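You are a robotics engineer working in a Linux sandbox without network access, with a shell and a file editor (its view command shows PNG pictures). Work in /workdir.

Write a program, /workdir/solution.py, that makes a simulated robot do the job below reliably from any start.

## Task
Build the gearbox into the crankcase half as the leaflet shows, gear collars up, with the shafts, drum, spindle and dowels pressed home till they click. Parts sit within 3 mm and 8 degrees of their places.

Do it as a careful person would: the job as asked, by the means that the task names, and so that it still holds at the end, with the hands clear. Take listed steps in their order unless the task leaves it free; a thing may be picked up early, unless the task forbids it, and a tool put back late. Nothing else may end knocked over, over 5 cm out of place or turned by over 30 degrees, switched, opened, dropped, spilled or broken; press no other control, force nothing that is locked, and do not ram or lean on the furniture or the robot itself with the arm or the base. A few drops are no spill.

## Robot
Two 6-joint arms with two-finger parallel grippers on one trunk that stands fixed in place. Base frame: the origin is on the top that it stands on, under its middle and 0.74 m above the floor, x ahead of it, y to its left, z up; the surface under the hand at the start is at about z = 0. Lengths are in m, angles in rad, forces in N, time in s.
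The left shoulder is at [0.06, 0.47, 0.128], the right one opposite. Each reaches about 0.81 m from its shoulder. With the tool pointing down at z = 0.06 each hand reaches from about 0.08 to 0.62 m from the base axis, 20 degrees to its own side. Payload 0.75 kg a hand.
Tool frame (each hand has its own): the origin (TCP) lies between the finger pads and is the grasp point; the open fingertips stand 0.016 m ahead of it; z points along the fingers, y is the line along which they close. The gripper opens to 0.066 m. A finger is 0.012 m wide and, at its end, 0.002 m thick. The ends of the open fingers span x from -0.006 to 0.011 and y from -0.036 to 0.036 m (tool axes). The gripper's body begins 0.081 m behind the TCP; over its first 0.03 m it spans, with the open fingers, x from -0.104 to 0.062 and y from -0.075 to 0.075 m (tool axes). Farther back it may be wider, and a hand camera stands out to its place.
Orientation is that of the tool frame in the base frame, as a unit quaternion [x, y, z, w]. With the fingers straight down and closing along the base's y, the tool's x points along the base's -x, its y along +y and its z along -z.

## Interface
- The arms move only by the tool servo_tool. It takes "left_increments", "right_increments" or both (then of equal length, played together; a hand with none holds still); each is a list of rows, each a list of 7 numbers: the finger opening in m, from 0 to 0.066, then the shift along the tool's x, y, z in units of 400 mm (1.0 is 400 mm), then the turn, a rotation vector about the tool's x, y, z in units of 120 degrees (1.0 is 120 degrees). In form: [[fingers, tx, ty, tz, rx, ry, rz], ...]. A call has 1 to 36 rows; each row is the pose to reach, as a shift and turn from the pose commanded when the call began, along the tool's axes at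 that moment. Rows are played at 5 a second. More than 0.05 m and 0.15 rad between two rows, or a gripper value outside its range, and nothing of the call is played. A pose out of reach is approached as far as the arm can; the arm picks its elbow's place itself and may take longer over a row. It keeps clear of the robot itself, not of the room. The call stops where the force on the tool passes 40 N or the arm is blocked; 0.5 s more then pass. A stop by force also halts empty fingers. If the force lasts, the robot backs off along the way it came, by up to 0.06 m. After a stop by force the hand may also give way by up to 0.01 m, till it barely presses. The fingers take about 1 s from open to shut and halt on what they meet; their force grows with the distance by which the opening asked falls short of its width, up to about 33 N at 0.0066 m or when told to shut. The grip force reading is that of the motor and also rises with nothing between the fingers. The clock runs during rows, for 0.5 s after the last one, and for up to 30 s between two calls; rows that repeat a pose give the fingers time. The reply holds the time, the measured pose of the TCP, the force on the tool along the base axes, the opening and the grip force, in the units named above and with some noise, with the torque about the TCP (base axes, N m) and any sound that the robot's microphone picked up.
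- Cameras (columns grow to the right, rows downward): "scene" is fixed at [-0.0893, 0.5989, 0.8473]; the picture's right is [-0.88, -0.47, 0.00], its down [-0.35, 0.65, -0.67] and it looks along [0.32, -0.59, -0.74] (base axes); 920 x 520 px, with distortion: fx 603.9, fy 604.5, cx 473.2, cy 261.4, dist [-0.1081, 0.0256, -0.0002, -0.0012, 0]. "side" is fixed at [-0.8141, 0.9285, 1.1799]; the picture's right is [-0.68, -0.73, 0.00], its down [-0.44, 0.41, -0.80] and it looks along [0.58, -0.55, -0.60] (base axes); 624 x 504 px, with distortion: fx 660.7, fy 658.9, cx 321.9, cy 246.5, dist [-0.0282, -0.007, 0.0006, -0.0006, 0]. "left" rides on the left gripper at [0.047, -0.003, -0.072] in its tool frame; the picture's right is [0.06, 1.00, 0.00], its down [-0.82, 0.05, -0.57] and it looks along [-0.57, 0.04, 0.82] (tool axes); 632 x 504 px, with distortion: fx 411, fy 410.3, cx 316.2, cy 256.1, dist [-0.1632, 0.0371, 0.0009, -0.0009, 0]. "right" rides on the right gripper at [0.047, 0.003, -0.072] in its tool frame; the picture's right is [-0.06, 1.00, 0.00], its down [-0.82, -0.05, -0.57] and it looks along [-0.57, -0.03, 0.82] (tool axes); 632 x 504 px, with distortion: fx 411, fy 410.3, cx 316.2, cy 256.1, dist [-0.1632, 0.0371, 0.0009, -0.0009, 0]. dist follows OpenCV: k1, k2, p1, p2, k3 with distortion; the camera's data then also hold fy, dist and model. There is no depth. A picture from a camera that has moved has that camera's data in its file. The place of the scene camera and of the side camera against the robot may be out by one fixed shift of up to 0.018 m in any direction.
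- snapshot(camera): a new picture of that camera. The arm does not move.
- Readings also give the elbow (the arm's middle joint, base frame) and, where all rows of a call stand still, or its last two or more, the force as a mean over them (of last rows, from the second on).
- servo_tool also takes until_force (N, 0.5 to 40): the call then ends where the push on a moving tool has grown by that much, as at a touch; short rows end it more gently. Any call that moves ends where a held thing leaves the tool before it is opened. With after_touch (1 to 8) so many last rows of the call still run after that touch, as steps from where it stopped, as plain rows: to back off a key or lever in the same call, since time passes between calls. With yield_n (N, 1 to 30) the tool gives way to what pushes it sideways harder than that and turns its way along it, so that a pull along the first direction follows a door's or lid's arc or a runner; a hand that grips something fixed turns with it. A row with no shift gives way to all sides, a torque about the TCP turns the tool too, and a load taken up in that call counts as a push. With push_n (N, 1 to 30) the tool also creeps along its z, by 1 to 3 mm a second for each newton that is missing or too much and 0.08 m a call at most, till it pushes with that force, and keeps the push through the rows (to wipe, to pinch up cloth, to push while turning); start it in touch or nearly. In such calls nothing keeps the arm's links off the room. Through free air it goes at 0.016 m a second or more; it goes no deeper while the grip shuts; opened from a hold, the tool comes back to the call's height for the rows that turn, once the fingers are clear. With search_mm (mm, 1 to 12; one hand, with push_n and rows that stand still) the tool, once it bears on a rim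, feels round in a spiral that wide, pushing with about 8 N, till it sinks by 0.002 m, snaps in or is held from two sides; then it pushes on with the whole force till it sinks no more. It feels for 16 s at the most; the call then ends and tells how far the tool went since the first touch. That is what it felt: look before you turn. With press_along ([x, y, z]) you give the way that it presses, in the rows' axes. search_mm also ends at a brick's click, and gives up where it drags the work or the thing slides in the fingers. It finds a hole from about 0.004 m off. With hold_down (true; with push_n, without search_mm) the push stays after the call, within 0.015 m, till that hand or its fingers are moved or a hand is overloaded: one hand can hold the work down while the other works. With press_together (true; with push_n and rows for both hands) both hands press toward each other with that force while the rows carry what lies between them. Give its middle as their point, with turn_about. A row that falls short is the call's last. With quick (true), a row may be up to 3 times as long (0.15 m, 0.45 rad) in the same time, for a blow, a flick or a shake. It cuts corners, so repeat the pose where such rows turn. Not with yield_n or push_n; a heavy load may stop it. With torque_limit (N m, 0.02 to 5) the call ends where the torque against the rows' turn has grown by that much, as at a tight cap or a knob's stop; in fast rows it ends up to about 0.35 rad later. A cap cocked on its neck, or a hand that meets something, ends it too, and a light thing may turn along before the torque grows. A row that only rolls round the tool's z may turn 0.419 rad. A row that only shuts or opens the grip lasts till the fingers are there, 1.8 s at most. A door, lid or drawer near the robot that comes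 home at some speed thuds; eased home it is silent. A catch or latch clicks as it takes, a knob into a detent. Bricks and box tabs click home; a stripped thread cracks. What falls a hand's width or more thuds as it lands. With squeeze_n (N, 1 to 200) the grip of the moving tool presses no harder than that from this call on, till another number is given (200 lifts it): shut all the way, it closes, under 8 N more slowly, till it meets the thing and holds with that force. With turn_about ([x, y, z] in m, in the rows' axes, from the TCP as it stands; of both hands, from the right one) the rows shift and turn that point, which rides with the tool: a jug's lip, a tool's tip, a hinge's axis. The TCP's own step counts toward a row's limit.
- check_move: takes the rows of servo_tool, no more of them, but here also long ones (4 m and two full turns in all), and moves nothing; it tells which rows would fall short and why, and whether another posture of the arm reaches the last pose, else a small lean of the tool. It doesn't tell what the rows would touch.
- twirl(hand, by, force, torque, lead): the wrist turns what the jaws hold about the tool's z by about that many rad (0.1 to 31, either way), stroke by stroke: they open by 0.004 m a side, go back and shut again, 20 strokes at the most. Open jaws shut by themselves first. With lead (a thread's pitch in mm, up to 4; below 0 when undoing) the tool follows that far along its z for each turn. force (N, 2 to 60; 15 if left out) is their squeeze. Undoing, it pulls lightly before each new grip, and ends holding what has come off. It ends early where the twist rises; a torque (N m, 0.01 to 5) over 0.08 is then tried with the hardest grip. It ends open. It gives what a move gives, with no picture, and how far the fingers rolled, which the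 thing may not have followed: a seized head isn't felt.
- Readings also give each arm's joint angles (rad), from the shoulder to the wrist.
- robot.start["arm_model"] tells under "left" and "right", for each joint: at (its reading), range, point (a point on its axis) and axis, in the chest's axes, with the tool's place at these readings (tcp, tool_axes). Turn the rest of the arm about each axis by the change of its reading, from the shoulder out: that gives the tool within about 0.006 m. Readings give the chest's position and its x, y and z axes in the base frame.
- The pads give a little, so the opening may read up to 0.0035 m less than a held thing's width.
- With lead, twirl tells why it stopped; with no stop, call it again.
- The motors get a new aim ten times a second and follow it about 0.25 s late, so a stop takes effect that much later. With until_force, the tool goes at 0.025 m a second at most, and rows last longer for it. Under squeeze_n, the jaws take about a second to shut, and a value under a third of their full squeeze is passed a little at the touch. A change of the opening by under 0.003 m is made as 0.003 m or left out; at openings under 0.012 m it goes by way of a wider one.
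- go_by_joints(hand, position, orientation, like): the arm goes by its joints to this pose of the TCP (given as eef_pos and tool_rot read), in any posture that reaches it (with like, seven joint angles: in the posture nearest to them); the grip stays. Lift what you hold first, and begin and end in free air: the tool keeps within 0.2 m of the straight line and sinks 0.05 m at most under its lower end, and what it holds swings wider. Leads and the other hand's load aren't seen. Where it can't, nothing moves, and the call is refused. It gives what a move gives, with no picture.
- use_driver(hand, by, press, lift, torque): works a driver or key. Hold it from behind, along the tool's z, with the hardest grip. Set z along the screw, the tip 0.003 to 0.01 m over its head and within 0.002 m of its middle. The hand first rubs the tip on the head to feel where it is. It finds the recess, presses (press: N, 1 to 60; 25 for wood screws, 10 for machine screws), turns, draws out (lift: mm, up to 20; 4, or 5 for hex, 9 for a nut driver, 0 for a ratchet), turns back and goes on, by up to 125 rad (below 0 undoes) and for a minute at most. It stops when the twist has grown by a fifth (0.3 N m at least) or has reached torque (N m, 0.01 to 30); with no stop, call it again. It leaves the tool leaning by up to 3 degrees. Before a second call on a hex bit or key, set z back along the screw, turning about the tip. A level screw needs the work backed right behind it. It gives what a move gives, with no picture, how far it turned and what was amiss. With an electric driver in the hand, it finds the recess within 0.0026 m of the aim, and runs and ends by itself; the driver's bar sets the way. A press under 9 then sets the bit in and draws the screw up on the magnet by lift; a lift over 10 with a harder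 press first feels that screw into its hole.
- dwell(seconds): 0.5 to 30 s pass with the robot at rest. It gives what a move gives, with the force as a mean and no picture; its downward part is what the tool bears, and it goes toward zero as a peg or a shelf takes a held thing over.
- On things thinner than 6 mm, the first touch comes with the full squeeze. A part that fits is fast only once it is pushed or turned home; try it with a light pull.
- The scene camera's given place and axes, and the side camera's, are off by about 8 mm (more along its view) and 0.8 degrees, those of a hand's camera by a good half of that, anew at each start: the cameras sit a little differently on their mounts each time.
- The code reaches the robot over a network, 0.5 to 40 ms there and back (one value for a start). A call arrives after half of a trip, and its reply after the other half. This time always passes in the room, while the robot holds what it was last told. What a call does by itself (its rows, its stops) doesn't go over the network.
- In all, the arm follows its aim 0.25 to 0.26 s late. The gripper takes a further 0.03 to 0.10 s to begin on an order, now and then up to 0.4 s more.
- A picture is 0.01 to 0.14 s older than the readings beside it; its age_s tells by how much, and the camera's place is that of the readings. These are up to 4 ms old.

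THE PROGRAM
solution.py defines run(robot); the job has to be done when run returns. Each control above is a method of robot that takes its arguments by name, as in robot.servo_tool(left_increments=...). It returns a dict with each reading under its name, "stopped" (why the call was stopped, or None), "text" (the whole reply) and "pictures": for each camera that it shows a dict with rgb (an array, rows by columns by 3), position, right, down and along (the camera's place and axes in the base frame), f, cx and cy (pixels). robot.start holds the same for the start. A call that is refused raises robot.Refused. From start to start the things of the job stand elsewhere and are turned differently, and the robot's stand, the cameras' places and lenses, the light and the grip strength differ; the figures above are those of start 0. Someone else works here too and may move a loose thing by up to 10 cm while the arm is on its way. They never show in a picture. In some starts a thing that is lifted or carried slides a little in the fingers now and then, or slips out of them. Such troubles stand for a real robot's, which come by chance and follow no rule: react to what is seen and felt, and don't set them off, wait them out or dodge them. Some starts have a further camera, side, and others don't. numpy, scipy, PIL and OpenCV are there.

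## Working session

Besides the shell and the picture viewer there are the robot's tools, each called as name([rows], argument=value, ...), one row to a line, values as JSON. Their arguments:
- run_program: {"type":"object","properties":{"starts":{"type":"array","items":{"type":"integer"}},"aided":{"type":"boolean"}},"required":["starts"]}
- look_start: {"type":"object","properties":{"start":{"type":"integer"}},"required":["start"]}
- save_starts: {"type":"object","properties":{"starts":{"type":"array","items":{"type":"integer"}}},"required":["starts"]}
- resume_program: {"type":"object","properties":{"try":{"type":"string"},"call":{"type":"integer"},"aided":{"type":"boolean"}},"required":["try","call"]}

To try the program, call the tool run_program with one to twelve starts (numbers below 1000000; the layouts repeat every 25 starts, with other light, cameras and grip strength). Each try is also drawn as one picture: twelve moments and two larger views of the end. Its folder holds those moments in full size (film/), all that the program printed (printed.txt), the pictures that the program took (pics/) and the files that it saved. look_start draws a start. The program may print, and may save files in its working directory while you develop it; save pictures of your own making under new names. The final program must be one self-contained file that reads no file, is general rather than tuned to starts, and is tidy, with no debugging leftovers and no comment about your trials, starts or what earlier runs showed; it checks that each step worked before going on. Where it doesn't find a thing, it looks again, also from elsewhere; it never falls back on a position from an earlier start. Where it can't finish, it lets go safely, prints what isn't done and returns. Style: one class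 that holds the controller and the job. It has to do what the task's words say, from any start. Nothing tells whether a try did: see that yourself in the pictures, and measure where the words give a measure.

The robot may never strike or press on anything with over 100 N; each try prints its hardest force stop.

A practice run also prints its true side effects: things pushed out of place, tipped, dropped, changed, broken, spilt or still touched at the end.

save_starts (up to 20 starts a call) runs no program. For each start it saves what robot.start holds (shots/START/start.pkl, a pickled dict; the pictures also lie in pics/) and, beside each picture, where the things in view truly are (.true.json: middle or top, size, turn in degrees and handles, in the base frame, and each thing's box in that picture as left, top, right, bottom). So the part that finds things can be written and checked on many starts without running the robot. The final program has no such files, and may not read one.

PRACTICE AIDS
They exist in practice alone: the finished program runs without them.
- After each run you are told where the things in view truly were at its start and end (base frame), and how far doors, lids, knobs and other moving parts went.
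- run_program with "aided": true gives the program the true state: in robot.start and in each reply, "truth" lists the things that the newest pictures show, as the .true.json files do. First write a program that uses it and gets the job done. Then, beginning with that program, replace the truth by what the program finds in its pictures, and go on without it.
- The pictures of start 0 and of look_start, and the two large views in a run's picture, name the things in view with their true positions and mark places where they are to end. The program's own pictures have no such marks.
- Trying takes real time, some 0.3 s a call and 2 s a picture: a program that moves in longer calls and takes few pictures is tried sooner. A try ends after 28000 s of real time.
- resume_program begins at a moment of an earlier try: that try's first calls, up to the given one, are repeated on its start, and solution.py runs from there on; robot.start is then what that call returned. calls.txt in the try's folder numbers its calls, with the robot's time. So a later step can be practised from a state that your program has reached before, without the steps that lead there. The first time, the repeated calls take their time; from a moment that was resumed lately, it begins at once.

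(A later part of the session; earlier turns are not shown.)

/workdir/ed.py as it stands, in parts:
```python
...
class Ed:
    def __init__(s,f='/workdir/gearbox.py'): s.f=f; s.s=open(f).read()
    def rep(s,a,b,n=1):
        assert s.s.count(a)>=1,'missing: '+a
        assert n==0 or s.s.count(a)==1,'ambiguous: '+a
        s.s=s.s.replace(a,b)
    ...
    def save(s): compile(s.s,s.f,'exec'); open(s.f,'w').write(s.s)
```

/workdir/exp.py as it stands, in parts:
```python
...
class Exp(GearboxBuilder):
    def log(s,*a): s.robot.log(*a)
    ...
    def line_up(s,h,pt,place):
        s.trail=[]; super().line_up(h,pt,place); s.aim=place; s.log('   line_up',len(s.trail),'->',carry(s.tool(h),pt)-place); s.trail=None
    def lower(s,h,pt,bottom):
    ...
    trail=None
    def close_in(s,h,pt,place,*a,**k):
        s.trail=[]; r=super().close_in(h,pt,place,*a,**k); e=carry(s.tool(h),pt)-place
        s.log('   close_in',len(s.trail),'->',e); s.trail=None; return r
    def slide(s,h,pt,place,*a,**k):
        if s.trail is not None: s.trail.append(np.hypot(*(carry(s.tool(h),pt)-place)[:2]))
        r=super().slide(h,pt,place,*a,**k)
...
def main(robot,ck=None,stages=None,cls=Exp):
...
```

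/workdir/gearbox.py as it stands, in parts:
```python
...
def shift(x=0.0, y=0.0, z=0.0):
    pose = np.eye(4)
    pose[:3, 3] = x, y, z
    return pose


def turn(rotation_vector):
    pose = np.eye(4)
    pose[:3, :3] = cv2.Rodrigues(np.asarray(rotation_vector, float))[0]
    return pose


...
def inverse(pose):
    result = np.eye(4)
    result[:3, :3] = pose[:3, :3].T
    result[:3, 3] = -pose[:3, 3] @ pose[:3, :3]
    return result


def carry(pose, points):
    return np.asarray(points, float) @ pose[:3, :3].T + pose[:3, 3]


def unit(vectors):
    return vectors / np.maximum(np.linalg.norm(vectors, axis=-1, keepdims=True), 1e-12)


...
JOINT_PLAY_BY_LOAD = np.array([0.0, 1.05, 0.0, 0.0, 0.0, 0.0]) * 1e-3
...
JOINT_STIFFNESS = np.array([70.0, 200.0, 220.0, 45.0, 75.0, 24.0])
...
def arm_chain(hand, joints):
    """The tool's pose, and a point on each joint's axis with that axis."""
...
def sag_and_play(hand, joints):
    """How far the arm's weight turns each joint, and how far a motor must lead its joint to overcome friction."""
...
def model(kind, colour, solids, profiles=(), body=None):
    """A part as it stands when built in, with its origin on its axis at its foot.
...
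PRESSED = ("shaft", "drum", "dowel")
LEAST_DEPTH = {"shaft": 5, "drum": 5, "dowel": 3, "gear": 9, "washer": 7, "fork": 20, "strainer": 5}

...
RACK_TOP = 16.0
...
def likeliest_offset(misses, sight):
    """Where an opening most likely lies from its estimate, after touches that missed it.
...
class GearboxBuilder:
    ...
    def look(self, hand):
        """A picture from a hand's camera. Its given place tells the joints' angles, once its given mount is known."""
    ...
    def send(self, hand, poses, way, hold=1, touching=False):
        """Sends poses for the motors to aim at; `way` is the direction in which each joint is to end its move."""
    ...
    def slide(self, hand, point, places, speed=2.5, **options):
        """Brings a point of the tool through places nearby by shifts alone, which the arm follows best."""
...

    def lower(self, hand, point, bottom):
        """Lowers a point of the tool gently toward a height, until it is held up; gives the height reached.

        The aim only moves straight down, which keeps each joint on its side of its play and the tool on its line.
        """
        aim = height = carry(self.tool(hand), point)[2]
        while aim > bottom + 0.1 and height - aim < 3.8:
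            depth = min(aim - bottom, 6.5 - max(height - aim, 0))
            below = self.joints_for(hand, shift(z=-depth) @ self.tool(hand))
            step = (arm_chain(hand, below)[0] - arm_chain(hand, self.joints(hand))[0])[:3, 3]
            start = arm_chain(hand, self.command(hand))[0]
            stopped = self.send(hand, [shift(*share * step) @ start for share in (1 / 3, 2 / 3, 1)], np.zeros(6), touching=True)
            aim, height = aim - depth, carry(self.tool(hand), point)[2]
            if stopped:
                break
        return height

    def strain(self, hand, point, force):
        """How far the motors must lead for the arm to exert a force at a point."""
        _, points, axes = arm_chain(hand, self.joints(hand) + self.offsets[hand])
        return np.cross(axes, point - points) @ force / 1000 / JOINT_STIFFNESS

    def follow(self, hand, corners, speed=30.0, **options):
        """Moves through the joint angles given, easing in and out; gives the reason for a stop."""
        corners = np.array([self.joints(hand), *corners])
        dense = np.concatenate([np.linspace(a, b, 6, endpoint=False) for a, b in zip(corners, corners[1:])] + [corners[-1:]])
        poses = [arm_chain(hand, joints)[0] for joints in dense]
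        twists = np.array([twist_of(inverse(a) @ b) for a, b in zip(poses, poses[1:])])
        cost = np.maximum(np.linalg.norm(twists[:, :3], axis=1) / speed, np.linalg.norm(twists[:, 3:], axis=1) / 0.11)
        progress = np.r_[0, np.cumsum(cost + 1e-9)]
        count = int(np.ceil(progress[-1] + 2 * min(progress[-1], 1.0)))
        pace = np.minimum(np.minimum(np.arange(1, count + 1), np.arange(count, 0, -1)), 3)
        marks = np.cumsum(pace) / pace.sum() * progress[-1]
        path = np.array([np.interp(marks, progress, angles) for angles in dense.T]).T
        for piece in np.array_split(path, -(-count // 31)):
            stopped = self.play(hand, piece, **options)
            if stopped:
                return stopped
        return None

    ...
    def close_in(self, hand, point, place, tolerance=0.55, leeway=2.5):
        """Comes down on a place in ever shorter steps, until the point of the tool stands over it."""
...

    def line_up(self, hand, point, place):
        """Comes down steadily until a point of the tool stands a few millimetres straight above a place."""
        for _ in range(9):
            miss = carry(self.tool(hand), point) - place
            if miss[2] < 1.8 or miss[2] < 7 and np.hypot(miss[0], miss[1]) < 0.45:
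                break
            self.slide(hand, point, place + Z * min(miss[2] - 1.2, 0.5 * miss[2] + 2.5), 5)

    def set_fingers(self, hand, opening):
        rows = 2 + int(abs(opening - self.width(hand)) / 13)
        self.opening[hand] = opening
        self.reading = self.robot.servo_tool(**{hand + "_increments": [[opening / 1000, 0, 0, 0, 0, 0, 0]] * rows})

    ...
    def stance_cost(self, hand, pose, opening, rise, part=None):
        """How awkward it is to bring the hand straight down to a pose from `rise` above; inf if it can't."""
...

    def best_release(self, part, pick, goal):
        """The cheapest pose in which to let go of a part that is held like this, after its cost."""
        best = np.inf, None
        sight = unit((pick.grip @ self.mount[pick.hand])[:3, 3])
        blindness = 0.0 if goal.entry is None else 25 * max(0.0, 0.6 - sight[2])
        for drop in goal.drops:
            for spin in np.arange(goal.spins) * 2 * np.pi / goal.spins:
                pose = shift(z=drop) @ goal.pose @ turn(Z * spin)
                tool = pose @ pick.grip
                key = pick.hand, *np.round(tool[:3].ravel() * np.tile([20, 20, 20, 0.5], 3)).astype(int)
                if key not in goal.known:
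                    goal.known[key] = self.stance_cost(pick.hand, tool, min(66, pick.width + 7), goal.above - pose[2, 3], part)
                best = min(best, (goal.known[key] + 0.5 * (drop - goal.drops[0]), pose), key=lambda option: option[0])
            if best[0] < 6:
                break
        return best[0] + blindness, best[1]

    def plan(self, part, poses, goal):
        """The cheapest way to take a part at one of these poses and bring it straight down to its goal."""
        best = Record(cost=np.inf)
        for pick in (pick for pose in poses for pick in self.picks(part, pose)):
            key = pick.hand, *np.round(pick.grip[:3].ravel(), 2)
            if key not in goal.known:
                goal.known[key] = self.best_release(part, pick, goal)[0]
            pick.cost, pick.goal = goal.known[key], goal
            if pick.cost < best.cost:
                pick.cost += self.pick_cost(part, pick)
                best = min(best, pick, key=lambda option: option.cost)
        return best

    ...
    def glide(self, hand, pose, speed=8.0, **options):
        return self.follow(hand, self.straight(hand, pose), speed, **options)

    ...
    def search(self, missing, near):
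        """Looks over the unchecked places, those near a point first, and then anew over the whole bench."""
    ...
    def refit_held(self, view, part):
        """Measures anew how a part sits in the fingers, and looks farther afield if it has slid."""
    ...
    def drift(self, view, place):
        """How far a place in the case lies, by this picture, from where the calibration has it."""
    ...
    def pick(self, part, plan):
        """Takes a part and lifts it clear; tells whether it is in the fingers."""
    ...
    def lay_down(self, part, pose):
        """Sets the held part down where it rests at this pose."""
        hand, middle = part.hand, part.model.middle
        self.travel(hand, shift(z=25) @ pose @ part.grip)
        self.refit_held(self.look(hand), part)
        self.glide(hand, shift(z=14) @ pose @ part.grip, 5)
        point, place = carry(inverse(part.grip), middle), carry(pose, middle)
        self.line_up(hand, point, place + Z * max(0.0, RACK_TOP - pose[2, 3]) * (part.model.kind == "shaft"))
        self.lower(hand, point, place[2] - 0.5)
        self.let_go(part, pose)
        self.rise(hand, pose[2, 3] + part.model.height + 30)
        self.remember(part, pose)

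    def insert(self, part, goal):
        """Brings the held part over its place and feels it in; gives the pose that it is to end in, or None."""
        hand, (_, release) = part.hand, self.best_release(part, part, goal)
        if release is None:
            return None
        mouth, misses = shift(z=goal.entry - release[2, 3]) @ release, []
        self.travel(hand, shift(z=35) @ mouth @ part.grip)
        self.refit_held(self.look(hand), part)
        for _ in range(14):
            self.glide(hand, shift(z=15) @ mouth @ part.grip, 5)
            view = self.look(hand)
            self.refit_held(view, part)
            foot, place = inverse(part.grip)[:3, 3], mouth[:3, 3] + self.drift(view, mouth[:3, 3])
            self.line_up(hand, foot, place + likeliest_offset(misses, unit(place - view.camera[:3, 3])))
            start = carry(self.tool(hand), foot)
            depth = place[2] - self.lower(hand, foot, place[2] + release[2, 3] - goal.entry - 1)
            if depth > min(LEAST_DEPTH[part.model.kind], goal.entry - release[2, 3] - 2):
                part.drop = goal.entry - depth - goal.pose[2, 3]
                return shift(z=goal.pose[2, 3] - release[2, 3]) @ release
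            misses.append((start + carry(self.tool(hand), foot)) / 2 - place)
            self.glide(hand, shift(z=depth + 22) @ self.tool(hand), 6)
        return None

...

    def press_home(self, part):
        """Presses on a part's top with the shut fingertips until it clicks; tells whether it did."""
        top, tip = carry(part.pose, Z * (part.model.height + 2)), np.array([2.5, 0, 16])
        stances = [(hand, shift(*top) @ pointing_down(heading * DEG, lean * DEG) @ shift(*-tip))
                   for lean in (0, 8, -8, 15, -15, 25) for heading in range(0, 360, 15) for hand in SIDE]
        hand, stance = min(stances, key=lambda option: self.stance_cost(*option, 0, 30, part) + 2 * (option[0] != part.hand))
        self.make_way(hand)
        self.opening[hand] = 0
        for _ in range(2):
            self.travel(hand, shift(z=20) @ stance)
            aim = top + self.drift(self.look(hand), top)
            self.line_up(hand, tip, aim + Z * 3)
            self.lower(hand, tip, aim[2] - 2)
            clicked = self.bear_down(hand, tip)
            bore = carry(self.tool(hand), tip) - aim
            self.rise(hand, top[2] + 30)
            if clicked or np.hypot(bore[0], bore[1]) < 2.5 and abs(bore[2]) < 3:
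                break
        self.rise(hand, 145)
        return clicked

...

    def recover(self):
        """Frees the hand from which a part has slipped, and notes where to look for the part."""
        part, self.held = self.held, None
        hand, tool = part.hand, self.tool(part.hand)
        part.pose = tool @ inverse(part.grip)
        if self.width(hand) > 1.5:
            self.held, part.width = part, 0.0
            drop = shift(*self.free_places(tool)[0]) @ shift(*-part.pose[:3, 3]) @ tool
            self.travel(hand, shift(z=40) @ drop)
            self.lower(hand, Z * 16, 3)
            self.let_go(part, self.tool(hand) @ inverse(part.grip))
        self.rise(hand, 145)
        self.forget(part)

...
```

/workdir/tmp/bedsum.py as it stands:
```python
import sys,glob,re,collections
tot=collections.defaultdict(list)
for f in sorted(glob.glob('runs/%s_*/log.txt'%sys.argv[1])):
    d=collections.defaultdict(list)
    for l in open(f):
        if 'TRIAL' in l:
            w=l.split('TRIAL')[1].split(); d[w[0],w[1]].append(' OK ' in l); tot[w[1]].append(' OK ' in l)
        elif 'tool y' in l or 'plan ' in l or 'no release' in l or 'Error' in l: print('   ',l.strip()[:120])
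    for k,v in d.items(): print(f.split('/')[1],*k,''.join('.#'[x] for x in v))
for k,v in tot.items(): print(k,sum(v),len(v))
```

```bash
cd /workdir; python tmp/bedsum.py 038; for s in 2 6 4 8; do echo == $s;  grep -h TRIAL runs/038_start$s/log.txt | cut -d' ' -f5- | sed 's/  */ /g; s/F \[.*\] slid/slid/' | cut -c1-170 | head -10; done
```

```text
    [61 92s] plan countershaft [458.5 294.7  50. ] cost 3.1 left (60, 30) to [373.9 -39.3  28.7] 2s
    [75 110s] tool y . u -0.07816894916439927
    [128 152s] no release
038_start2 count F0 ##
038_start2 count F2 ##
038_start2 count F4 #
    [62 101s] plan case dowel [523.8 -53.    5. ] cost 15.7 left (-74, 35) to [319.4  20.3  44.9] 8s
    [78 121s] tool y . u -0.755131151133059
    raise InterruptedError(f"the {self.held.name} has slipped")
    InterruptedError: the case dowel has slipped
038_start4 case F0 ..#.
038_start4 case F2 ....
038_start4 case F4 #.##
    [62 93s] plan shift fork [83.1 72.3  8. ] cost 14.5 right (150, 50) to [360.7 -15.9  66. ] 0s
    [76 112s] tool y . u 0.63765342736559
038_start6 shift F0 ############
038_start6 shift F2 #.#####.####
038_start6 shift F4 ##.####.####
    [62 92s] plan shift drum [ 51.5 283.8  15. ] cost 5.1 left (-168, 55) to [440.2 -12.3  28.3] 4s
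    [75 110s] tool y . u 0.6720850995941724
    raise InterruptedError(f"the {self.held.name} has slipped")
    InterruptedError: the shift drum has slipped
038_start8 shift F0 ##....#.#
038_start8 shift F2 #..######
038_start8 shift F4 .###.###
F0 19 27
F2 19 27
F4 20 25
== 2
F0 q2 1.27 err [-1. -0.6] p0 [-0.8 -0.2 3.2] p1 [ 1.8 -0.9 1.8] p2 [-0.1 -1.3 -5.9] OK slid 0.0 0.0
F2 q2 1.37 err [-1. -0.6] p0 [-1.3 -1.1 3.6] p1 [-0.6 -1.9 -0.1] [-2. -1.1 -3.3] p2 [-3.5 -1.3 -6.9] OK slid 0.1 0.2
F4 q2 1.42 err [-1. -0.6] p0 [-0.7 -1.1 4. ] p1 [0. 0.5 0.4] p2 [-5. -1. -4.7] OK slid 12.0 8.0
F0 q2 1.15 err [ 1.3 -1.2] p0 [ 1.4 -1.6 5.3] p1 [ 1.9 -1.8 0.9] p2 [ 0. -1.1 -5.6] OK slid 6.1 6.7
F2 q2 0.99 err [ 1.3 -1.2] p0 [ 0.7 -1.3 3.4] p1 [ 2.5 -1.7 1.5] p2 [ 0.2 -1.1 -5.9] OK slid 8.7 5.8
== 6
F0 q2 1.67 err [ 0.2 -0.5] p0 [0.4 0.1 4. ] p1 [0.5 0.3 0.7] [ 0.9 -1.1 -0.8] p2 [ 1. -2. -8.6] OK slid 0.2 0.3
F2 q2 1.66 err [ 0.2 -0.5] p0 [ 0.6 -0.9 4.7] p1 [ 2.1 -0.1 1. ] p2 [ 1.3 -1.8 -8.1] OK slid 0.1 0.2
F4 q2 1.70 err [ 0.2 -0.5] p0 [ 0.5 -1. 5.2] p1 [-0.5 -1.6 -0.1] [ 0.5 -1.8 -4.4] p2 [ 1. -2. -11.] OK slid 0.0 0.1
F0 q2 1.67 err [-0.5 -0.4] p0 [-0.6 0. 4.9] p1 [-0.3 -0.5 0.3] [ 0. -1.5 -0.9] p2 [ 0.7 -2.1 -7.1] OK slid 0.6 2.8
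F2 q2 1.61 err [-0.5 -0.4] p0 [-0.6 -0.8 3.9] p1 [1.2 0.7 1.4] [1.9 1.3 0.7] [2.1 1.3 0.4] p2 [2.5 1.5 0.3] no slid 0.9 2.8
F4 q2 1.60 err [-0.5 -0.4] p0 [-0.9 -0.1 2. ] p1 [0.9 1.1 1.7] p2 [ 0.2 -1.2 -8.9] OK slid 1.2 0.8
F0 q2 1.62 err [1.9 0.4] p0 [2.3 1. 3.5] p1 [ 2.7 -0.1 0.7] [ 1.9 -1.3 -1.1] p2 [ 0.8 -2. -10.5] OK slid 0.6 0.6
F2 q2 1.61 err [1.9 0.4] p0 [2.1 0.5 3.8] p1 [ 2.1 -0.5 -0.3] p2 [ 0.5 -1.9 -8.4] OK slid 0.1 0.5
F4 q2 1.60 err [1.9 0.4] p0 [1.5 0.9 1.6] p1 [4.2 2.7 2.6] [4.9 3.1 1. ] [6.1 3.9 1. ] p2 [6.3 3.9 0.6] no slid 0.2 0.4
F0 q2 1.63 err [ 0.7 -0.5] p0 [0.8 0. 4.2] p1 [ 1.8 -1.4 -1. ] p2 [ 1.1 -1.9 -8.6] OK slid 0.5 2.0
== 4
 F0 q2 1.75 err [1.8 0. ] p0 [ 1.6 -0.1 4.3] p1 [3.1 1.2 0.9] [3.4 1.3 0.8] [3.5 1.2 0.8] p2 [3.7 1.3 0.9] no slid 0.2 0.1
 F2 q2 1.77 err [1.8 0. ] p0 [2. 0.1 3.6] p1 [3.6 0.7 0.7] [4.3 0.9 0.5] [5.4 0.9 0.7] p2 [5.9 0.9 0.5] no slid 0.1 0.1
 F4 q2 1.79 err [1.8 0. ] p0 [1.4 0.2 5.4] p1 [2.5 1.5 0.6] p2 [ 0.3 0.8 -7.1] OK slid 0.1 0.3
 F0 q2 1.79 err [ 1.9 -1.3] p0 [ 2.1 -0.8 3.8] p1 [ 6. -0.9 3.6] [ 4.8 -1.1 0.9] [ 4.9 -1. 0.9] p2 [ 5.1 -1. 0.7] no slid 1.3 3.7
 F2 q2 1.76 err [ 1.9 -1.3] p0 [ 2.1 -0.8 3.2] p1 [4.6 0.5 1.4] [4.6 0.4 1.2] [4.7 0.4 1.2] p2 [5. 0.5 1. ] no slid 0.3 0.2
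 F4 q2 1.86 err [ 1.9 -1.3] p0 [ 1.8 -1.1 3.5] p1 [4. 1. 1.6] [5.4 1.5 1.4] [7.2 2.2 1.3] p2 [8.4 2.1 0.9] no slid 0.2 0.5
 F0 q2 1.74 err [ 0.4 -0.4] p0 [ 0.2 -0.9 2.1] p1 [ 1.2 -0.3 0.6] [1.2 0. 0.4] [ 0.7 0.7 -0.5] p2 [-0.4 1.5 -6.9] OK slid 0.5 1.4
 F2 q2 1.91 err [ 0.4 -0.4] p0 [ 0.7 -0.6 4.6] p1 [ 0.7 -1.3 1.1] [ 0.7 -1.4 1.1] [ 0.8 -1.4 0.9] p2 [ 1.3 -0.9 0.9] no slid 0.9 2.4
 F4 q2 1.74 err [ 0.4 -0.4] p0 [ 1. -0.8 4. ] p1 [1.8 0.8 1.5] p2 [ 0.2 1.5 -5.6] OK slid 0.5 0.3
 F0 q2 1.87 err [ 1.2 -1. ] p0 [ 1.5 -1.5 3.5] p1 [ 2.9 -0.4 1.6] [3.6 0.3 1.5] [3.8 0.2 1.5] p2 [4. 0.3 1.4] no slid 0.8 2.0
== 8
F0 q2 1.15 err [-0.7 1.5] p0 [-0.9 1.8 3.7] p1 [-0.4 1.2 -0.7] [ 0.2 -0.4 -2.4] p2 [ -1.3 -2.3 -11.1] OK slid 0.1 0.1
F2 q2 1.19 err [-0.7 1.5] p0 [-0.3 2. 5.2] p1 [-1.3 0.4 -1.6] [-1.6 -1.7 -3.2] p2 [-1.2 -2.8 -7.9] OK slid 3.1 3.1
F4 q2 1.03 err [-0.7 1.5] p0 [-1.5 1.8 3.1] p1 [-0.8 -0.3 -0.1] [ 0.8 -1.3 -1.8] [ 5. -2.8 -1.9] p2 [ 8.1 -0.3 -2.1] no slid 1.5 0.7
F0 q2 1.14 err [-0.7 0.9] p0 [-1.3 1.2 4.3] p1 [-0.7 1.4 -0.7] [-0.3 -0.6 -2.4] p2 [-2.2 -3.3 -7.8] OK slid 2.0 0.7
F2 q2 1.08 err [-0.7 0.9] p0 [-0.8 1.5 3.9] p1 [1.3 1.2 1. ] [ 1.5 0.9 -1. ] [ 1.7 0.8 -1.1] p2 [ 0.4 -0.5 -1.5] no slid 2.8 4.1
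F4 q2 1.01 err [-0.7 0.9] p0 [-0.9 0.9 3. ] p1 [-0.2 0.3 -0.2] p2 [-2. -2.9 -9.9] OK slid 2.4 1.6
F0 q2 0.98 err [ 1.5 -0.3] p0 [ 1.9 -0.8 5.4] p1 [ 2. -1.3 0.1] [ 2.2 -1.6 -0.9] [ 2.7 -1.8 -1.3] p2 [ 2.7 -1.5 -1.4] no slid 2.6 3.7
F2 q2 0.98 err [ 1.5 -0.3] p0 [ 1.4 -1. 3.7] p1 [ 1.8 0.6 -1.5] [ 2.3 0.7 -1.7] [ 2.8 0.4 -1.7] p2 [ 3.9 1.1 -1.7] no slid 0.3 0.2
F4 q2 0.97 err [ 1.5 -0.3] p0 [1.9 0.2 5.4] p1 [ 2.6 -0.3 -0.9] p2 [ 1.4 -0.4 -11.9] OK slid 1.4 0.9
F0 q2 0.99 err [-0.2 -0.4] p0 [ 0.6 -0.7 4.6] p1 [-0.4 -0.9 -0.6] [-0. -1. -2.2] [ 0.1 -1.2 -2.2] p2 [ 0.9 -0.9 -2.4] no slid 1.9 1.4
```

```bash
cd /workdir; cp gearbox.py tmp/gearbox_v6.py; cat ed.py; python - <<'EOF'
from ed import Ed
e=Ed('gearbox.py')
s=open('gearbox.py').read()
def cut(a,b):
    i=s.index(a); j=s.index(b,i); return s[i:j]
e.rep(cut("    def lower(self","    def strain("),"")
e.rep(cut("    def strain(","    def follow("),'''    def lean_on(self, hand, point, force):
        """Presses straight down with a point of the tool, from where it stands; gives the place that it gets to."""
        joints = self.joints(hand)
        tool, points, axes = arm_chain(hand, joints + self.offsets[hand])
        strain = np.cross(axes, carry(tool, point) - points) @ -Z * force / 1000 / JOINT_STIFFNESS
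        sag, play = sag_and_play(hand, joints)
        rest = joints - sag + play * (JOINT_PLAY_BY_LOAD > 0) * (force > 0)
        self.send(hand, [arm_chain(hand, rest + share * strain)[0] for share in (0.5, 0.8, 1)], np.zeros(6),
                  hold=4 * (force > 0), touching=True)
        return carry(self.tool(hand), point)

    def lower(self, hand, point, bottom, force):
        """Lowers a point of the tool toward a height, leaning on it where it is held up; gives the height reached."""
        height = carry(self.tool(hand), point)[2]
        while height > bottom + 1:
            before, step = height, min(height - bottom, 8)
            self.glide(hand, shift(z=-step) @ self.tool(hand), 3, touching=True)
            height = carry(self.tool(hand), point)[2]
            if height > max(before - step / 2, bottom + 1):
                height = self.lean_on(hand, point, force)[2]
            if height > before - 1:
                break
        return height

''')
e.rep(cut("    def line_up(","    def set_fingers("),'''    def touch_down(self, hand, point, place):
        """Sets a point of the tool down on a place; gives where it stood just before it touched."""
        self.close_in(hand, point, place + Z * 3.5, 0.7, 2.0)
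        above = carry(self.tool(hand), point)
        self.slide(hand, point, place - Z, 1.2, touching=True)
        return above

''')
e.rep('''        self.line_up(hand, point, place + Z * max(0.0, RACK_TOP - pose[2, 3]) * (part.model.kind == "shaft"))
        self.lower(hand, point, place[2] - 0.5)
''','''        self.touch_down(hand, point, place + Z * max(0.0, RACK_TOP - pose[2, 3]) * (part.model.kind == "shaft"))
        self.lower(hand, point, place[2] - 0.5, 3)
        self.lean_on(hand, point, 0)
''')
e.rep(cut("    def insert(","    def press_home("),'''    def feel_in(self, part, foot, mouth):
        """Leans on the held part, harder and harder, until it sinks into an opening; tells whether it did."""
        least, forces = ENTRY[part.model.kind]
        place = carry(self.tool(part.hand), foot)
        for force in forces + forces[-1:] * 3:
            before, place = place, self.lean_on(part.hand, foot, force)
            if np.hypot(*(place - mouth)[:2]) > 7 or self.reading["stopped"]:
                break
            if place[2] < mouth[2] - least:
                return True
            if force == forces[-1] and place[2] > before[2] - 0.4:
                break
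        return False

    def insert(self, part, goal):
        """Brings the held part over its place and feels it in; gives the pose that it is to end in, or None."""
        hand, release, misses = part.hand, None, []
        for _ in range(12):
            if release is None or self.release_cost(part, part, goal, release) > limit:
                cost, release = self.best_release(part, part, goal)
                if cost > 70:
                    break
                mouth, misses, limit = shift(z=goal.entry - release[2, 3]) @ release, [], cost + 10
                self.travel(hand, shift(z=35) @ mouth @ part.grip)
                self.refit_held(self.look(hand), part)
            self.glide(hand, shift(z=15) @ mouth @ part.grip, 5)
            view = self.look(hand)
            self.refit_held(view, part)
            foot, place = inverse(part.grip)[:3, 3], mouth[:3, 3] + self.drift(view, mouth[:3, 3])
            aim = place + likeliest_offset(misses, unit(place - view.camera[:3, 3]))
            misses.append(self.touch_down(hand, foot, aim) - place)
            if self.feel_in(part, foot, place):
                depth = place[2] - self.lower(hand, foot, place[2] + release[2, 3] - goal.entry, ENTRY[part.model.kind][1][1])
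                self.lean_on(hand, foot, 0)
                part.drop = max(0.0, goal.entry - depth - goal.pose[2, 3])
                return shift(z=goal.pose[2, 3] - release[2, 3]) @ release
            self.glide(hand, shift(z=place[2] + 22 - self.lean_on(hand, foot, 0)[2]) @ self.tool(hand), 6)
        return None

    def bear_down(self, hand, point):
        """Presses down with a point of the tool, harder and harder, until there is a click; tells whether there was."""
        start, clicked = carry(self.tool(hand), point), False
        for force in (6, 12, 17, 21, 25):
            travel = self.lean_on(hand, point, force) - start
            clicked = "heard: snap" in self.reading["text"]
            if (clicked or self.reading["stopped"] or self.reading[hand + "_wrist_force"][2] > 31
                    or np.hypot(travel[0], travel[1]) > 5 or travel[2] < -10):
                break
        self.lean_on(hand, point, 0)
        return clicked

''')
e.rep('''            self.line_up(hand, tip, aim + Z * 3)
            self.lower(hand, tip, aim[2] - 2)
''','''            self.touch_down(hand, tip, aim)
''')
e.rep("self.lower(hand, Z * 16, 3)","self.lower(hand, Z * 16, 3, 1)")
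e.rep(cut('LEAST_DEPTH =','\n\nRIM'),'''# For each kind of part: the depth at which it is surely in, and the forces that feel it in.
ENTRY = {"shaft": (5, (4, 7, 10)), "drum": (5, (4, 7, 10)), "dowel": (4, (4, 6, 8)), "fork": (7, (4, 7, 9)),
         "strainer": (5, (3, 5, 7)), "gear": (8, (2, 4, 5)), "washer": (7, (1, 2, 3))}''')
e.rep(cut("    def best_release(","    def plan(self"),'''    def release_cost(self, part, pick, goal, pose):
        """How awkward it is to bring a part that is held like this to a pose, and how poorly the camera sees it there."""
        tool = pose @ pick.grip
        key = pick.hand, *np.round(tool[:3].ravel() * np.tile([20, 20, 20, 0.5], 3)).astype(int)
        if key not in goal.known:
            goal.known[key] = self.stance_cost(pick.hand, tool, min(66, pick.width + 7), goal.above - pose[2, 3], part)
        steepness = unit((pick.grip @ self.mount[pick.hand])[:3, 3])[2]
        return goal.known[key] + (0.0 if goal.entry is None else 25 * max(0.0, 0.6 - steepness))

    def best_release(self, part, pick, goal):
        """The cheapest pose in which to let go of a part that is held like this, after its cost."""
        best = np.inf, None
        for drop in goal.drops:
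            penalty = 0.5 * (drop - goal.drops[0])
            for spin in np.arange(goal.spins * (best[0] > penalty + 2)) * 2 * np.pi / goal.spins:
                pose = shift(z=drop) @ goal.pose @ turn(Z * spin)
                best = min(best, (self.release_cost(part, pick, goal, pose) + penalty, pose), key=lambda option: option[0])
        return best

''')
e.rep("        hand, release, misses = part.hand, None, []\n","        hand, release, limit = part.hand, None, 0.0\n")
e.save()
e=Ed('exp.py')
s=open('exp.py').read()
e.rep(cut("    def line_up(","    def recover("),'''    def touch_down(s,h,pt,place):
        s.aim=place; r=super().touch_down(h,pt,place); s.log('   TAP from',r-place,'to',carry(s.tool(h),pt)-place,'q2 %.2f'%s.joints(h)[2]); return r
    def lean_on(s,h,pt,f):
        r=super().lean_on(h,pt,f)
        if f: s.log('     lean',f,r-getattr(s,'aim',0),'F',np.round(s.reading.get(h+'_mean force',s.reading[h+'_wrist_force'])))
        return r
    def lower(s,h,pt,bottom,f):
        n=s.robot.n; r=super().lower(h,pt,bottom,f); s.log('   lower',s.robot.n-n,'to %.1f'%bottom,'got %.1f'%r); return r
''')
e.rep(cut("    trail=None","    def set_fingers("),'''    def close_in(s,h,pt,place,*a,**k):
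        n=s.robot.n; r=super().close_in(h,pt,place,*a,**k); e=carry(s.tool(h),pt)-place
        if not a[1:] or a[1]!=2.0: s.log('   close_in',s.robot.n-n,'->',e)
        return r
''')
e.save()
EOF
cat taps.py; cat lg.sh; cat harness.py | head -60
```

```text
"""Dev: small editing helpers."""
class Ed:
    def __init__(s,f='/workdir/gearbox.py'): s.f=f; s.s=open(f).read()
    def rep(s,a,b,n=1):
        assert s.s.count(a)>=1,'missing: '+a
        assert n==0 or s.s.count(a)==1,'ambiguous: '+a
        s.s=s.s.replace(a,b)
    def between(s,a,b,new):
        i=s.s.index(a); j=s.s.index(b,i) if b else len(s.s); s.s=s.s[:i]+new+s.s[j:]
    def save(s): compile(s.s,s.f,'exec'); open(s.f,'w').write(s.s)
"""Dev: taps per insertion. usage: taps.py RUNPREFIX..."""
import sys,glob,re
short={'mainshaft':'MS','countershaft':'CS','kick spindle':'SP','shift drum':'DR','kick pinion':'PI','oil strainer':'ST','case dowel':'DO','shift fork':'FK','thrust washer':'W'}
for r in sys.argv[1:]:
    for f in sorted(glob.glob(f'/workdir/runs/{r}*/log.txt')):
        out=[]; cur=None
        for l in open(f):
            m=re.search(r'\] plan (.*?) \[',l)
            if m:
                h=re.search(r'(left|right) \((-?\d+), (-?\d+)\)',l)
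                cur=[short.get(m.group(1),'g'),0,'']; out.append(cur)
            elif cur is not None:
                if '   drift' in l: cur[1]+=1
                if 'seat moved' in l or 'push' in l:
                    if not cur[2]: cur[2]=str(cur[1]-('seat moved' in l))
                if 'FORGET' in l: cur[2]+='F'
                if 'SLIPPED' in l: cur[2]+='S'
                if 'FAILED' in l: cur[2]+='!!'
        print(f.split('/')[-2],' '.join(f'{a}{c if c else ("-" if b==0 else "x%d"%b)}' for a,b,c in out))
#!/bin/bash
# lg.sh RUN START [from] [lines]
awk -v f=${3:-0} '{n=substr($1,2)+0} n>=f' /workdir/runs/$1_start$2/log.txt | grep -v "close_in\|checkpoint\|fingers [1-9]\|stops so far: [0-9]*, the hardest at [0-9]* N$" | cut -c1-${W:-135} | head -${4:-80}
"""Dev only: logging proxy, checkpoints."""
import pickle, time, os, re, traceback, numpy as np
np.set_printoptions(precision=1, suppress=True, linewidth=170)
class Proxy:
    def __init__(s, robot, n0=0):
        s._r=robot; s.start=robot.start; s.Refused=robot.Refused; s.n=n0; s.f=open('log.txt','w'); s.t0=time.time(); s.truth=robot.start.get('truth'); s.spent={}
    def log(s,*a):
        print('[%d %.0fs]'%(s.n,time.time()-s.t0),*a,file=s.f,flush=True)
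    def __getattr__(s,name):
        fn=getattr(s._r,name)
        def call(**kw):
            t=time.time(); r=fn(**kw); s.n+=1; s.spent[name]=s.spent.get(name,0)+time.time()-t
            if r.get('truth') is not None: s.truth=r['truth']
            if name!='snapshot':
                extra=[l for l in r['text'].split('\n') if not re.match(r'(t:|left_|right_|chest |left joints allow|right joints allow)',l) and l.strip()]
                if extra or r.get('stopped'): s.log('   <%s>'%name,r.get('stopped'),'|',' / '.join(extra)[:300])
            return r
        return call
def state(b): return {k:v for k,v in b.__dict__.items() if k not in('robot','reading')}
```

```bash
cd /workdir; cat > taps.py <<'EOF'
"""Dev: taps per insertion. usage: taps.py RUNPREFIX...   (p=fingertip presses, F forget, S slipped, ! force stop)"""
import sys,glob,re
short={'mainshaft':'MS','countershaft':'CS','kick spindle':'SP','shift drum':'DR','kick pinion':'PI','oil strainer':'ST','case dowel':'DO','shift fork':'FK','thrust washer':'W'}
for r in sys.argv[1:]:
    for f in sorted(glob.glob(f'/workdir/runs/{r}*/log.txt')):
        out=[]; cur=None; looks=0; last=''
        for l in open(f):
            m=re.search(r'\] plan (.*?) \[',l); last=l
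            if 'look_down' in l: looks+=1
            if m:
                if looks>2: out.append(['L',looks,'',0])
                looks=0; cur=[short.get(m.group(1),'g'),0,'',0]; out.append(cur)
            elif cur is not None:
                if 'TAP from' in l:
                    if cur[3]: cur[2]+='p'
                    else: cur[1]+=1
                if re.search(r'fingers [1-9]',l) and cur[1]: cur[3]=1
                if 'FORGET' in l: cur[2]+='F'
                if 'SLIPPED' in l: cur[2]+='S'
                if re.search(r'<servo_tool> (?!None)',l): cur[2]+='!'
                if 'STAGE' in l: cur[2]+='.' if 'done' in l else ' FAILED'
                if 'Traceback' in l: cur[2]+=' CRASH'
        print(f.split('/')[-2],' '.join(f'{a}{b}{c}' for a,b,c,_ in out),'L%d'%looks,last.split(']')[0])
EOF
cat > solution.py <<'EOF'
import sys; sys.path.insert(0,'/workdir')
from exp import *
def run(robot): main(robot)
EOF
cp solution.py tmp/devwrap.py; python -c "import exp"
```

```text
(no output)
```

run_program(starts=[10,11,12,14])

```text
start 10: the program ran to its end; ended at 2240 s after 1107 calls; force stops 0; side effects: none; picture: runs/039_start10/film.png
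truly, at the start (base frame, m): largest countershaft gear middle [0.364, -0.177, 0.008], turned 79.0 degrees; large countershaft gear middle [0.149, -0.071, 0.008], turned -116.0 degrees; small countershaft gear middle [0.22, -0.266, 0.008], turned 157.0 degrees; smallest countershaft gear middle [0.227, 0.053, 0.007], turned -28.0 degrees; small mainshaft gear middle [0.598, 0.296, 0.008], turned 10.0 degrees; medium mainshaft gear middle [0.535, 0.109, 0.008], turned -11.0 degrees; large mainshaft gear middle [0.261, -0.171, 0.007], turned -56.0 degrees; kick pinion middle [0.207, 0.411, 0.005], turned 139.0 degrees; shift fork middle [0.273, 0.163, 0.008], turned 45.0 degrees; shift fork middle [0.106, 0.088, 0.008], turned -132.0 degrees; thrust washer middle [0.528, -0.245, 0.025], turned -93.0 degrees; thrust washer middle [0.526, -0.301, 0.025], turned -93.0 degrees; oil strainer middle [0.479, -0.306, 0.033], turned -93.0 degrees; mainshaft middle [0.506, 0.359, 0.051], turned -97.0 degrees; countershaft middle [0.499, 0.31, 0.051], turned -97.0 degrees; shift drum middle [0.229, 0.272, 0.015], turned -18.0 degrees
truly, at the end (base frame, m): largest countershaft gear middle [0.375, -0.04, 0.048], turned 60.0 degrees; large countershaft gear middle [0.375, -0.04, 0.064], turned 152.0 degrees; small countershaft gear middle [0.375, -0.04, 0.08], turned -35.0 degrees; smallest countershaft gear middle [0.375, -0.04, 0.095], turned -67.0 degrees; small mainshaft gear middle [0.375, 0.0, 0.064], turned -38.0 degrees; medium mainshaft gear middle [0.375, 0.0, 0.08], turned -50.0 degrees; large mainshaft gear middle [0.375, 0.0, 0.095], turned -132.0 degrees; kick pinion middle [0.352, -0.078, 0.05], turned 85.0 degrees; shift fork middle [0.394, -0.011, 0.09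], turned 151.0 degrees; shift fork middle [0.394, -0.029, 0.074], turned -151.0 degrees; thrust washer middle [0.375, 0.0, 0.102], turned -60.0 degrees; thrust washer middle [0.375, -0.04, 0.102], turned -1.0 degrees; oil strainer middle [0.332, 0.022, 0.044], turned -89.0 degrees; mainshaft middle [0.375, 0.0, 0.073], turned -95.0 degrees; countershaft middle [0.375, -0.04, 0.073], turned -167.0 degrees; shift drum middle [0.438, -0.02, 0.068], turned 3.0 degrees
Not built in: case dowel, case dowel

start 11: the program ran to its end; ended at 1562 s after 885 calls; force stops 0; side effects: none; picture: runs/039_start11/film.png
truly, at the start (base frame, m): largest countershaft gear middle [0.172, -0.093, 0.008], turned -121.0 degrees; large countershaft gear middle [0.466, -0.156, 0.008], turned -60.0 degrees; small countershaft gear middle [0.208, -0.23, 0.008], turned 78.0 degrees; smallest countershaft gear middle [0.251, -0.297, 0.007], turned -171.0 degrees; small mainshaft gear middle [0.418, 0.237, 0.008], turned 8.0 degrees; medium mainshaft gear middle [0.34, 0.324, 0.008], turned 66.0 degrees; large mainshaft gear middle [0.132, 0.191, 0.007], turned -149.0 degrees; kick pinion middle [0.363, 0.125, 0.005], turned -150.0 degrees; shift fork middle [0.052, 0.24, 0.008], turned -69.0 degrees; shift fork middle [0.172, 0.08, 0.008], turned 119.0 degrees; thrust washer middle [0.445, -0.287, 0.025], turned -93.0 degrees; thrust washer middle [0.441, -0.343, 0.025], turned -93.0 degrees; oil strainer middle [0.395, -0.348, 0.033], turned -93.0 degrees; mainshaft middle [0.472, 0.324, 0.051], turned -87.0 degrees; countershaft middle [0.475, 0.274, 0.051], turned -87.0 degrees; shift drum middle [0.264, 0.231, 0.015], turned 81.0 degrees
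truly, at the end (base frame, m): largest countershaft gear middle [0.325, -0.09, 0.048], turned 174.0 degrees; large countershaft gear middle [0.325, -0.09, 0.064], turned 20.0 degrees; small countershaft gear middle [0.325, -0.09, 0.08], turned -60.0 degrees; smallest countershaft gear middle [0.325, -0.09, 0.095], turned 0.0 degrees; small mainshaft gear middle [0.325, -0.05, 0.064], turned -86.0 degrees; medium mainshaft gear middle [0.325, -0.05, 0.08], turned -117.0 degrees; large mainshaft gear middle [0.325, -0.05, 0.095], turned -49.0 degrees; kick pinion middle [0.302, -0.128, 0.05], turned -156.0 degrees; shift fork middle [0.344, -0.08, 0.074], turned -150.0 degrees; shift fork middle [0.344, -0.06, 0.09], turned 150.0 degrees; thrust washer middle [0.325, -0.05, 0.102], turned 40.0 degrees; thrust washer middle [0.325, -0.09, 0.102], turned -180.0 degrees; oil strainer middle [0.282, -0.028, 0.044], turned 89.0 degrees; mainshaft middle [0.325, -0.05, 0.073], turned -73.0 degrees; countershaft middle [0.325, -0.09, 0.073], turned -179.0 degrees; shift drum middle [0.388, -0.07, 0.068], turned 54.0 degrees
The gearbox is built.

start 12: the program ran to its end; ended at 1494 s after 650 calls; force stops 1, the hardest at 40 N; side effects: none; picture: runs/039_start12/film.png
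truly, at the start (base frame, m): largest countershaft gear middle [0.319, -0.406, 0.008], turned 95.0 degrees; large countershaft gear middle [0.229, -0.281, 0.008], turned 120.0 degrees; small countershaft gear middle [0.159, -0.176, 0.008], turned -156.0 degrees; smallest countershaft gear middle [0.182, -0.045, 0.007], turned 29.0 degrees; small mainshaft gear middle [0.188, 0.032, 0.008], turned -39.0 degrees; medium mainshaft gear middle [0.379, 0.168, 0.008], turned -9.0 degrees; large mainshaft gear middle [0.165, 0.235, 0.007], turned -78.0 degrees; kick pinion middle [0.541, 0.151, 0.005], turned 8.0 degrees; shift fork middle [0.454, 0.014, 0.008], turned 81.0 degrees; shift fork middle [0.533, 0.266, 0.008], turned 21.0 degrees; thrust washer middle [0.445, -0.344, 0.025], turned -88.0 degrees; thrust washer middle [0.447, -0.4, 0.025], turned -88.0 degrees; oil strainer middle [0.402, -0.41, 0.033], turned -88.0 degrees; mainshaft middle [0.435, 0.245, 0.051], turned -90.0 degrees; countershaft middle [0.435, 0.195, 0.051], turned -90.0 degrees; shift drum middle [0.288, 0.12, 0.015], turned -103.0 degrees
truly, at the end (base frame, m): largest countershaft gear middle [0.319, -0.406, 0.008], turned 95.0 degrees; large countershaft gear middle [0.229, -0.281, 0.008], turned 120.0 degrees; small countershaft gear middle [0.159, -0.176, 0.008], turned -156.0 degrees; smallest countershaft gear middle [0.182, -0.045, 0.007], turned 29.0 degrees; small mainshaft gear middle [0.188, 0.032, 0.008], turned -39.0 degrees; medium mainshaft gear middle [0.379, 0.168, 0.008], turned -9.0 degrees; large mainshaft gear middle [0.165, 0.235, 0.007], turned -78.0 degrees; kick pinion middle [0.541, 0.151, 0.005], turned 8.0 degrees; shift fork middle [0.454, 0.014,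 0.008], turned 81.0 degrees; shift fork middle [0.533, 0.266, 0.008], turned 21.0 degrees; thrust washer middle [0.445, -0.344, 0.025], turned -88.0 degrees; thrust washer middle [0.447, -0.4, 0.025], turned -88.0 degrees; oil strainer middle [0.402, -0.41, 0.033], turned -88.0 degrees; mainshaft middle [0.325, -0.1, 0.073], turned -70.0 degrees; countershaft middle [0.324, -0.145, 0.077], turned -11.0 degrees; shift drum middle [0.288, 0.12, 0.015], turned -103.0 degrees
Not built in: countershaft, largest countershaft gear, small mainshaft gear, large countershaft gear, shift fork, medium mainshaft gear, small countershaft gear, shift fork, large mainshaft gear, smallest countershaft gear, thrust washer, thrust washer, kick spindle, shift drum, kick pinion, oil strainer, case dowel, case dowel

start 14: the program ran to its end; ended at 1798 s after 1011 calls; force stops 4, the hardest at 51 N; side effects: none; picture: runs/039_start14/film.png
truly, at the start (base frame, m): largest countershaft gear middle [0.173, -0.137, 0.008], turned 23.0 degrees; large countershaft gear middle [0.206, -0.254, 0.008], turned -52.0 degrees; small countershaft gear middle [0.253, -0.43, 0.008], turned 46.0 degrees; smallest countershaft gear middle [0.473, -0.129, 0.007], turned -60.0 degrees; small mainshaft gear middle [0.187, -0.057, 0.008], turned 46.0 degrees; medium mainshaft gear middle [0.344, 0.229, 0.008], turned -173.0 degrees; large mainshaft gear middle [0.352, 0.15, 0.007], turned -140.0 degrees; kick pinion middle [0.163, 0.194, 0.005], turned -3.0 degrees; shift fork middle [0.197, 0.021, 0.008], turned -140.0 degrees; shift fork middle [0.057, 0.159, 0.008], turned 62.0 degrees; thrust washer middle [0.472, -0.276, 0.025], turned -103.0 degrees; thrust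 washer middle [0.459, -0.331, 0.025], turned -103.0 degrees; oil strainer middle [0.412, -0.328, 0.033], turned -103.0 degrees; mainshaft middle [0.466, 0.32, 0.051], turned -102.0 degrees; countershaft middle [0.456, 0.271, 0.051], turned -102.0 degrees; shift drum middle [0.245, 0.299, 0.015], turned -146.0 degrees
truly, at the end (base frame, m): largest countershaft gear middle [0.325, -0.09, 0.048], turned -61.0 degrees; large countershaft gear middle [0.325, -0.09, 0.064], turned 110.0 degrees; small countershaft gear middle [0.325, -0.09, 0.08], turned 26.0 degrees; smallest countershaft gear middle [0.325, -0.09, 0.095], turned -38.0 degrees; small mainshaft gear middle [0.325, -0.05, 0.064], turned -132.0 degrees; medium mainshaft gear middle [0.325, -0.05, 0.08], turned 57.0 degrees; large mainshaft gear middle [0.325, -0.05, 0.095], turned 137.0 degrees; kick pinion middle [0.301, -0.127, 0.05], turned -56.0 degrees; shift fork middle [0.344, -0.06, 0.09], turned 150.0 degrees; shift fork middle [0.344, -0.08, 0.074], turned -151.0 degrees; thrust washer middle [0.325, -0.05, 0.102], turned 36.0 degrees; thrust washer middle [0.325, -0.09, 0.102], turned 0.0 degrees; oil strainer middle [0.282, -0.028, 0.044], turned 90.0 degrees; mainshaft middle [0.325, -0.05, 0.073], turned 105.0 degrees; countershaft middle [0.325, -0.09, 0.073], turned 124.0 degrees; shift drum middle [0.388, -0.07, 0.068], turned 59.0 degrees
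The gearbox is built.
```

```bash
cd /workdir; python taps.py 039; W=150 ./lg.sh 039 12 90 70
```

```text
039_start10 MS1. CS1. g1. g1. g1. FK1. g1. g1. FK1. g0!SF g1. g1. W1. W1. SP2. DR0!SF DR2. PI1 PI1. ST2. DO4pp DO0F FAILED L102 [1105 1321s
039_start11 MS1. CS1. g1. g1. g1. FK1 FK1. g1. g1. FK1. g1. g1. W1. W1. SP5. DR1. PI1. ST1. DO1p DO1 DO2p. DO1p. L0 [883 1016s
039_start12 L8 MS1. CS13 CS0F CS1pp CS0F! FAILED L92 [650 888s
039_start14 MS1. CS1. g1. g1. g1. FK1 FK1. g1. g1. FK1 FK1. g1. g1. W1. W1. SP1. DR2!!!!. PI1. ST1. DO1pp DO1 DO1p. DO0F DO1 DO5p DO1 DO1p. L0 [1011 1185s
[93 137s]    fingers 0 -> 14.1 tool moved [-0.   0.2 -0.3]
[95 139s]    held moved [-1.9 -1.4  0.4] rot [ 0.4 -0.9 -0.5] tilt 1.7 found 0.57  w 14.1
[97 143s]    held moved [-0.   0.2 -0.2] rot [-0.1  0.4  0. ] tilt 0.9 found 0.53  w 14.1
[99 145s]    held moved [ 0.1  0.1 -0. ] rot [-0.1  0.1  0.1] tilt 0.2 found 0.51  w 14.1
[99 145s]    drift [-0.6  0.4 -0.5] 0.63
[103 148s]    TAP from [-0.3  0.2  4.7] to [-0.3 -0.7 -0.6] q2 1.08
[104 149s]      lean 4 [ 0.1 -0.1 -7.3] F [ 2. -2.  2.]
[107 151s]      lean 7 [  0.5  -1.3 -10.3] F [-0.  2. 11.]
[107 151s]    lower 3 to 27.9 got 29.2
[109 152s]      lean 6 [  0.6  -1.3 -10.3] F [-1.  3. 10.]
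[110 153s]      lean 12 [  0.5  -1.3 -10.3] F [-3.  8. 16.]
[111 154s]      lean 17 [  0.2  -1.3 -10.5] F [-1.  4. 22.]
[112 155s]      lean 21 [ -0.3  -0.6 -13.5] F [ 1. -1. 24.]
[113 156s]    <servo_tool> None | heard: snap
[113 156s]      lean 25 [ -0.2   0.4 -19.3] F [-3.  6. 26.]
[117 158s] STAGE 0 mainshaft done
[117 158s] plan countershaft [440.3 197.8  50. ] cost 8.3 left (10, 40) to [ 331.  -138.    28.4] 1s
[119 161s]    rest moved [-6.3 -1.6 -0.1] rot [-0. -0. -0.] tilt 0.0 found 0.83  
[121 162s]    rest moved [-0.3 -0.2 -0.5] rot [ 0.2 -0.   0.2] tilt 0.0 found 0.66  
[127 165s]    fingers 0 -> 13.9 tool moved [ 0.1 -0.3 -0.1]
[129 167s]    held moved [ 1.9 -0.3 -0.3] rot [-0.1 -0.9 -0.1] tilt 0.7 found 0.72  w 13.9
[131 171s]    held moved [ 0.2  0.1 -2.4] rot [-0.2  0.2  0.2] tilt 1.1 found 0.61  w 13.9
[133 173s]    held moved [-0.2 -0.4 -0. ] rot [ 0.1  0.1 -0.1] tilt 0.2 found 0.52  w 13.9
[133 173s]    drift [-0.4  1.  -0.1] 0.49
[142 179s]    TAP from [1.7 0.3 4.6] to [ 2.6 -0.6  4.1] q2 1.05
[143 181s]      lean 4 [3.3 1.  0.2] F [ 4. -4.  5.]
[144 181s]      lean 7 [3.4 0.7 0.1] F [ 7. -9. 12.]
[145 182s]      lean 10 [3.6 0.5 0.1] F [ 2.  1. 12.]
[149 186s]    held moved [-0.1  0.9  0. ] rot [ 0.   0.6 -0. ] tilt 0.3 found 0.64  w 13.9
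[149 187s]    drift [-0.5  1.  -0. ] 0.48
[155 191s]    TAP from [ 0.6 -0.3  4.3] to [ 2.3  1.2 -0.1] q2 1.04
[156 191s]      lean 4 [ 2.5  0.6 -0. ] F [-2.  5.  6.]
[157 193s]      lean 7 [ 2.5  0.6 -0. ] F [ 0.  1. 12.]
[158 194s]      lean 10 [ 2.3  0.7 -0.3] F [ 3. -4. 16.]
[162 197s]    held moved [ 0.  -0.2  0. ] rot [-0.1  0.1  0. ] tilt 0.3 found 0.53  w 13.9
[162 198s]    drift [-0.8  1.  -0.2] 0.49
[171 203s]    TAP from [3.1 0.4 4.6] to [3.8 1.8 2.5] q2 1.08
[172 204s]      lean 4 [3.9 3.2 0.1] F [ 3. -2.  9.]
[173 204s]      lean 7 [3.9 3.2 0.1] F [ 1.  0. 11.]
[174 206s]      lean 10 [3.8 3.2 0.1] F [ 4. -4. 16.]
[178 209s]    held moved [0.1 0.7 0. ] rot [-0.   0.4  0.1] tilt 0.1 found 0.64  w 13.9
[178 209s]    drift [-0.6  0.8  0. ] 0.46
[187 215s]    TAP from [2.2 0.5 4.5] to [3.2 0.6 4. ] q2 1.06
[188 216s]      lean 4 [3.2 3.  0.1] F [ 5. -6.  8.]
[189 217s]      lean 7 [3.2 3.1 0. ] F [ 2. -1. 10.]
[190 218s]      lean 10 [ 2.9  3.3 -0.2] F [ 3. -3. 14.]
[194 222s]    held moved [-0.   0.2 -0. ] rot [-0.1  0.1  0. ] tilt 0.4 found 0.64  w 13.9
[194 222s]    drift [-0.7  0.9 -0.1] 0.47
[203 227s]    TAP from [3.3 0.9 4. ] to [ 4.5  1.  -0. ] q2 1.08
[204 229s]      lean 4 [ 4.3  0.1 -0.1] F [ 5. -4. 10.]
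[205 230s]      lean 7 [4.5 0.  0. ] F [ 5. -5. 14.]
[206 231s]      lean 10 [4.4 0.  0. ] F [ 4. -3. 15.]
[210 234s]    held moved [-0.   0.8  0. ] rot [-0.1  1.   0.1] tilt 0.7 found 0.62  w 13.9
[210 234s]    drift [-0.4  0.8 -0.1] 0.48
[219 239s]    TAP from [2.5 1.8 2.2] to [ 2.9 -1.5  2.9] q2 1.05
[220 240s]      lean 4 [ 2.9 -1.6  0. ] F [-3.  9.  3.]
[221 241s]      lean 7 [ 2.7 -1.9  0. ] F [-1.  7.  9.]
[222 242s]      lean 10 [ 2.9 -2.2  0. ] F [-0.  6. 11.]
[226 244s]    held moved [ 0.  0. -0.] rot [-0.   0.2  0. ] tilt 0.4 found 0.61  w 13.9
[226 245s]    drift [-0.4  0.8 -0.3] 0.46
[235 251s]    TAP from [3.6 0.8 6.9] to [ 4.8 -0.7  7.7] q2 1.14
[236 252s]      lean 4 [5.4 2.1 3.1] F [ 6. -4.  4.]
[237 253s]      lean 7 [5.3 3.6 0.2] F [ 4. -0.  9.]
[238 254s]      lean 10 [5.2 3.6 0.2] F [ 7. -7. 14.]
[242 257s]    held moved [ 0.1 -0.2  0. ] rot [-0.1 -0.2  0.1] tilt 0.8 found 0.66  w 13.9
[242 257s]    drift [-0.2  0.7 -0. ] 0.49
[251 263s]    TAP from [1.6 1.2 2.8] to [ 2.1 -1.2  2.7] q2 1.10
[252 264s]      lean 4 [ 2.  -0.9 -0.2] F [-2.  8.  5.]
[253 265s]      lean 7 [ 2.  -1.1 -0.2] F [-1.  5. 11.]
[254 266s]      lean 10 [ 2.3 -1.  -0.3] F [-3.  8. 13.]
```

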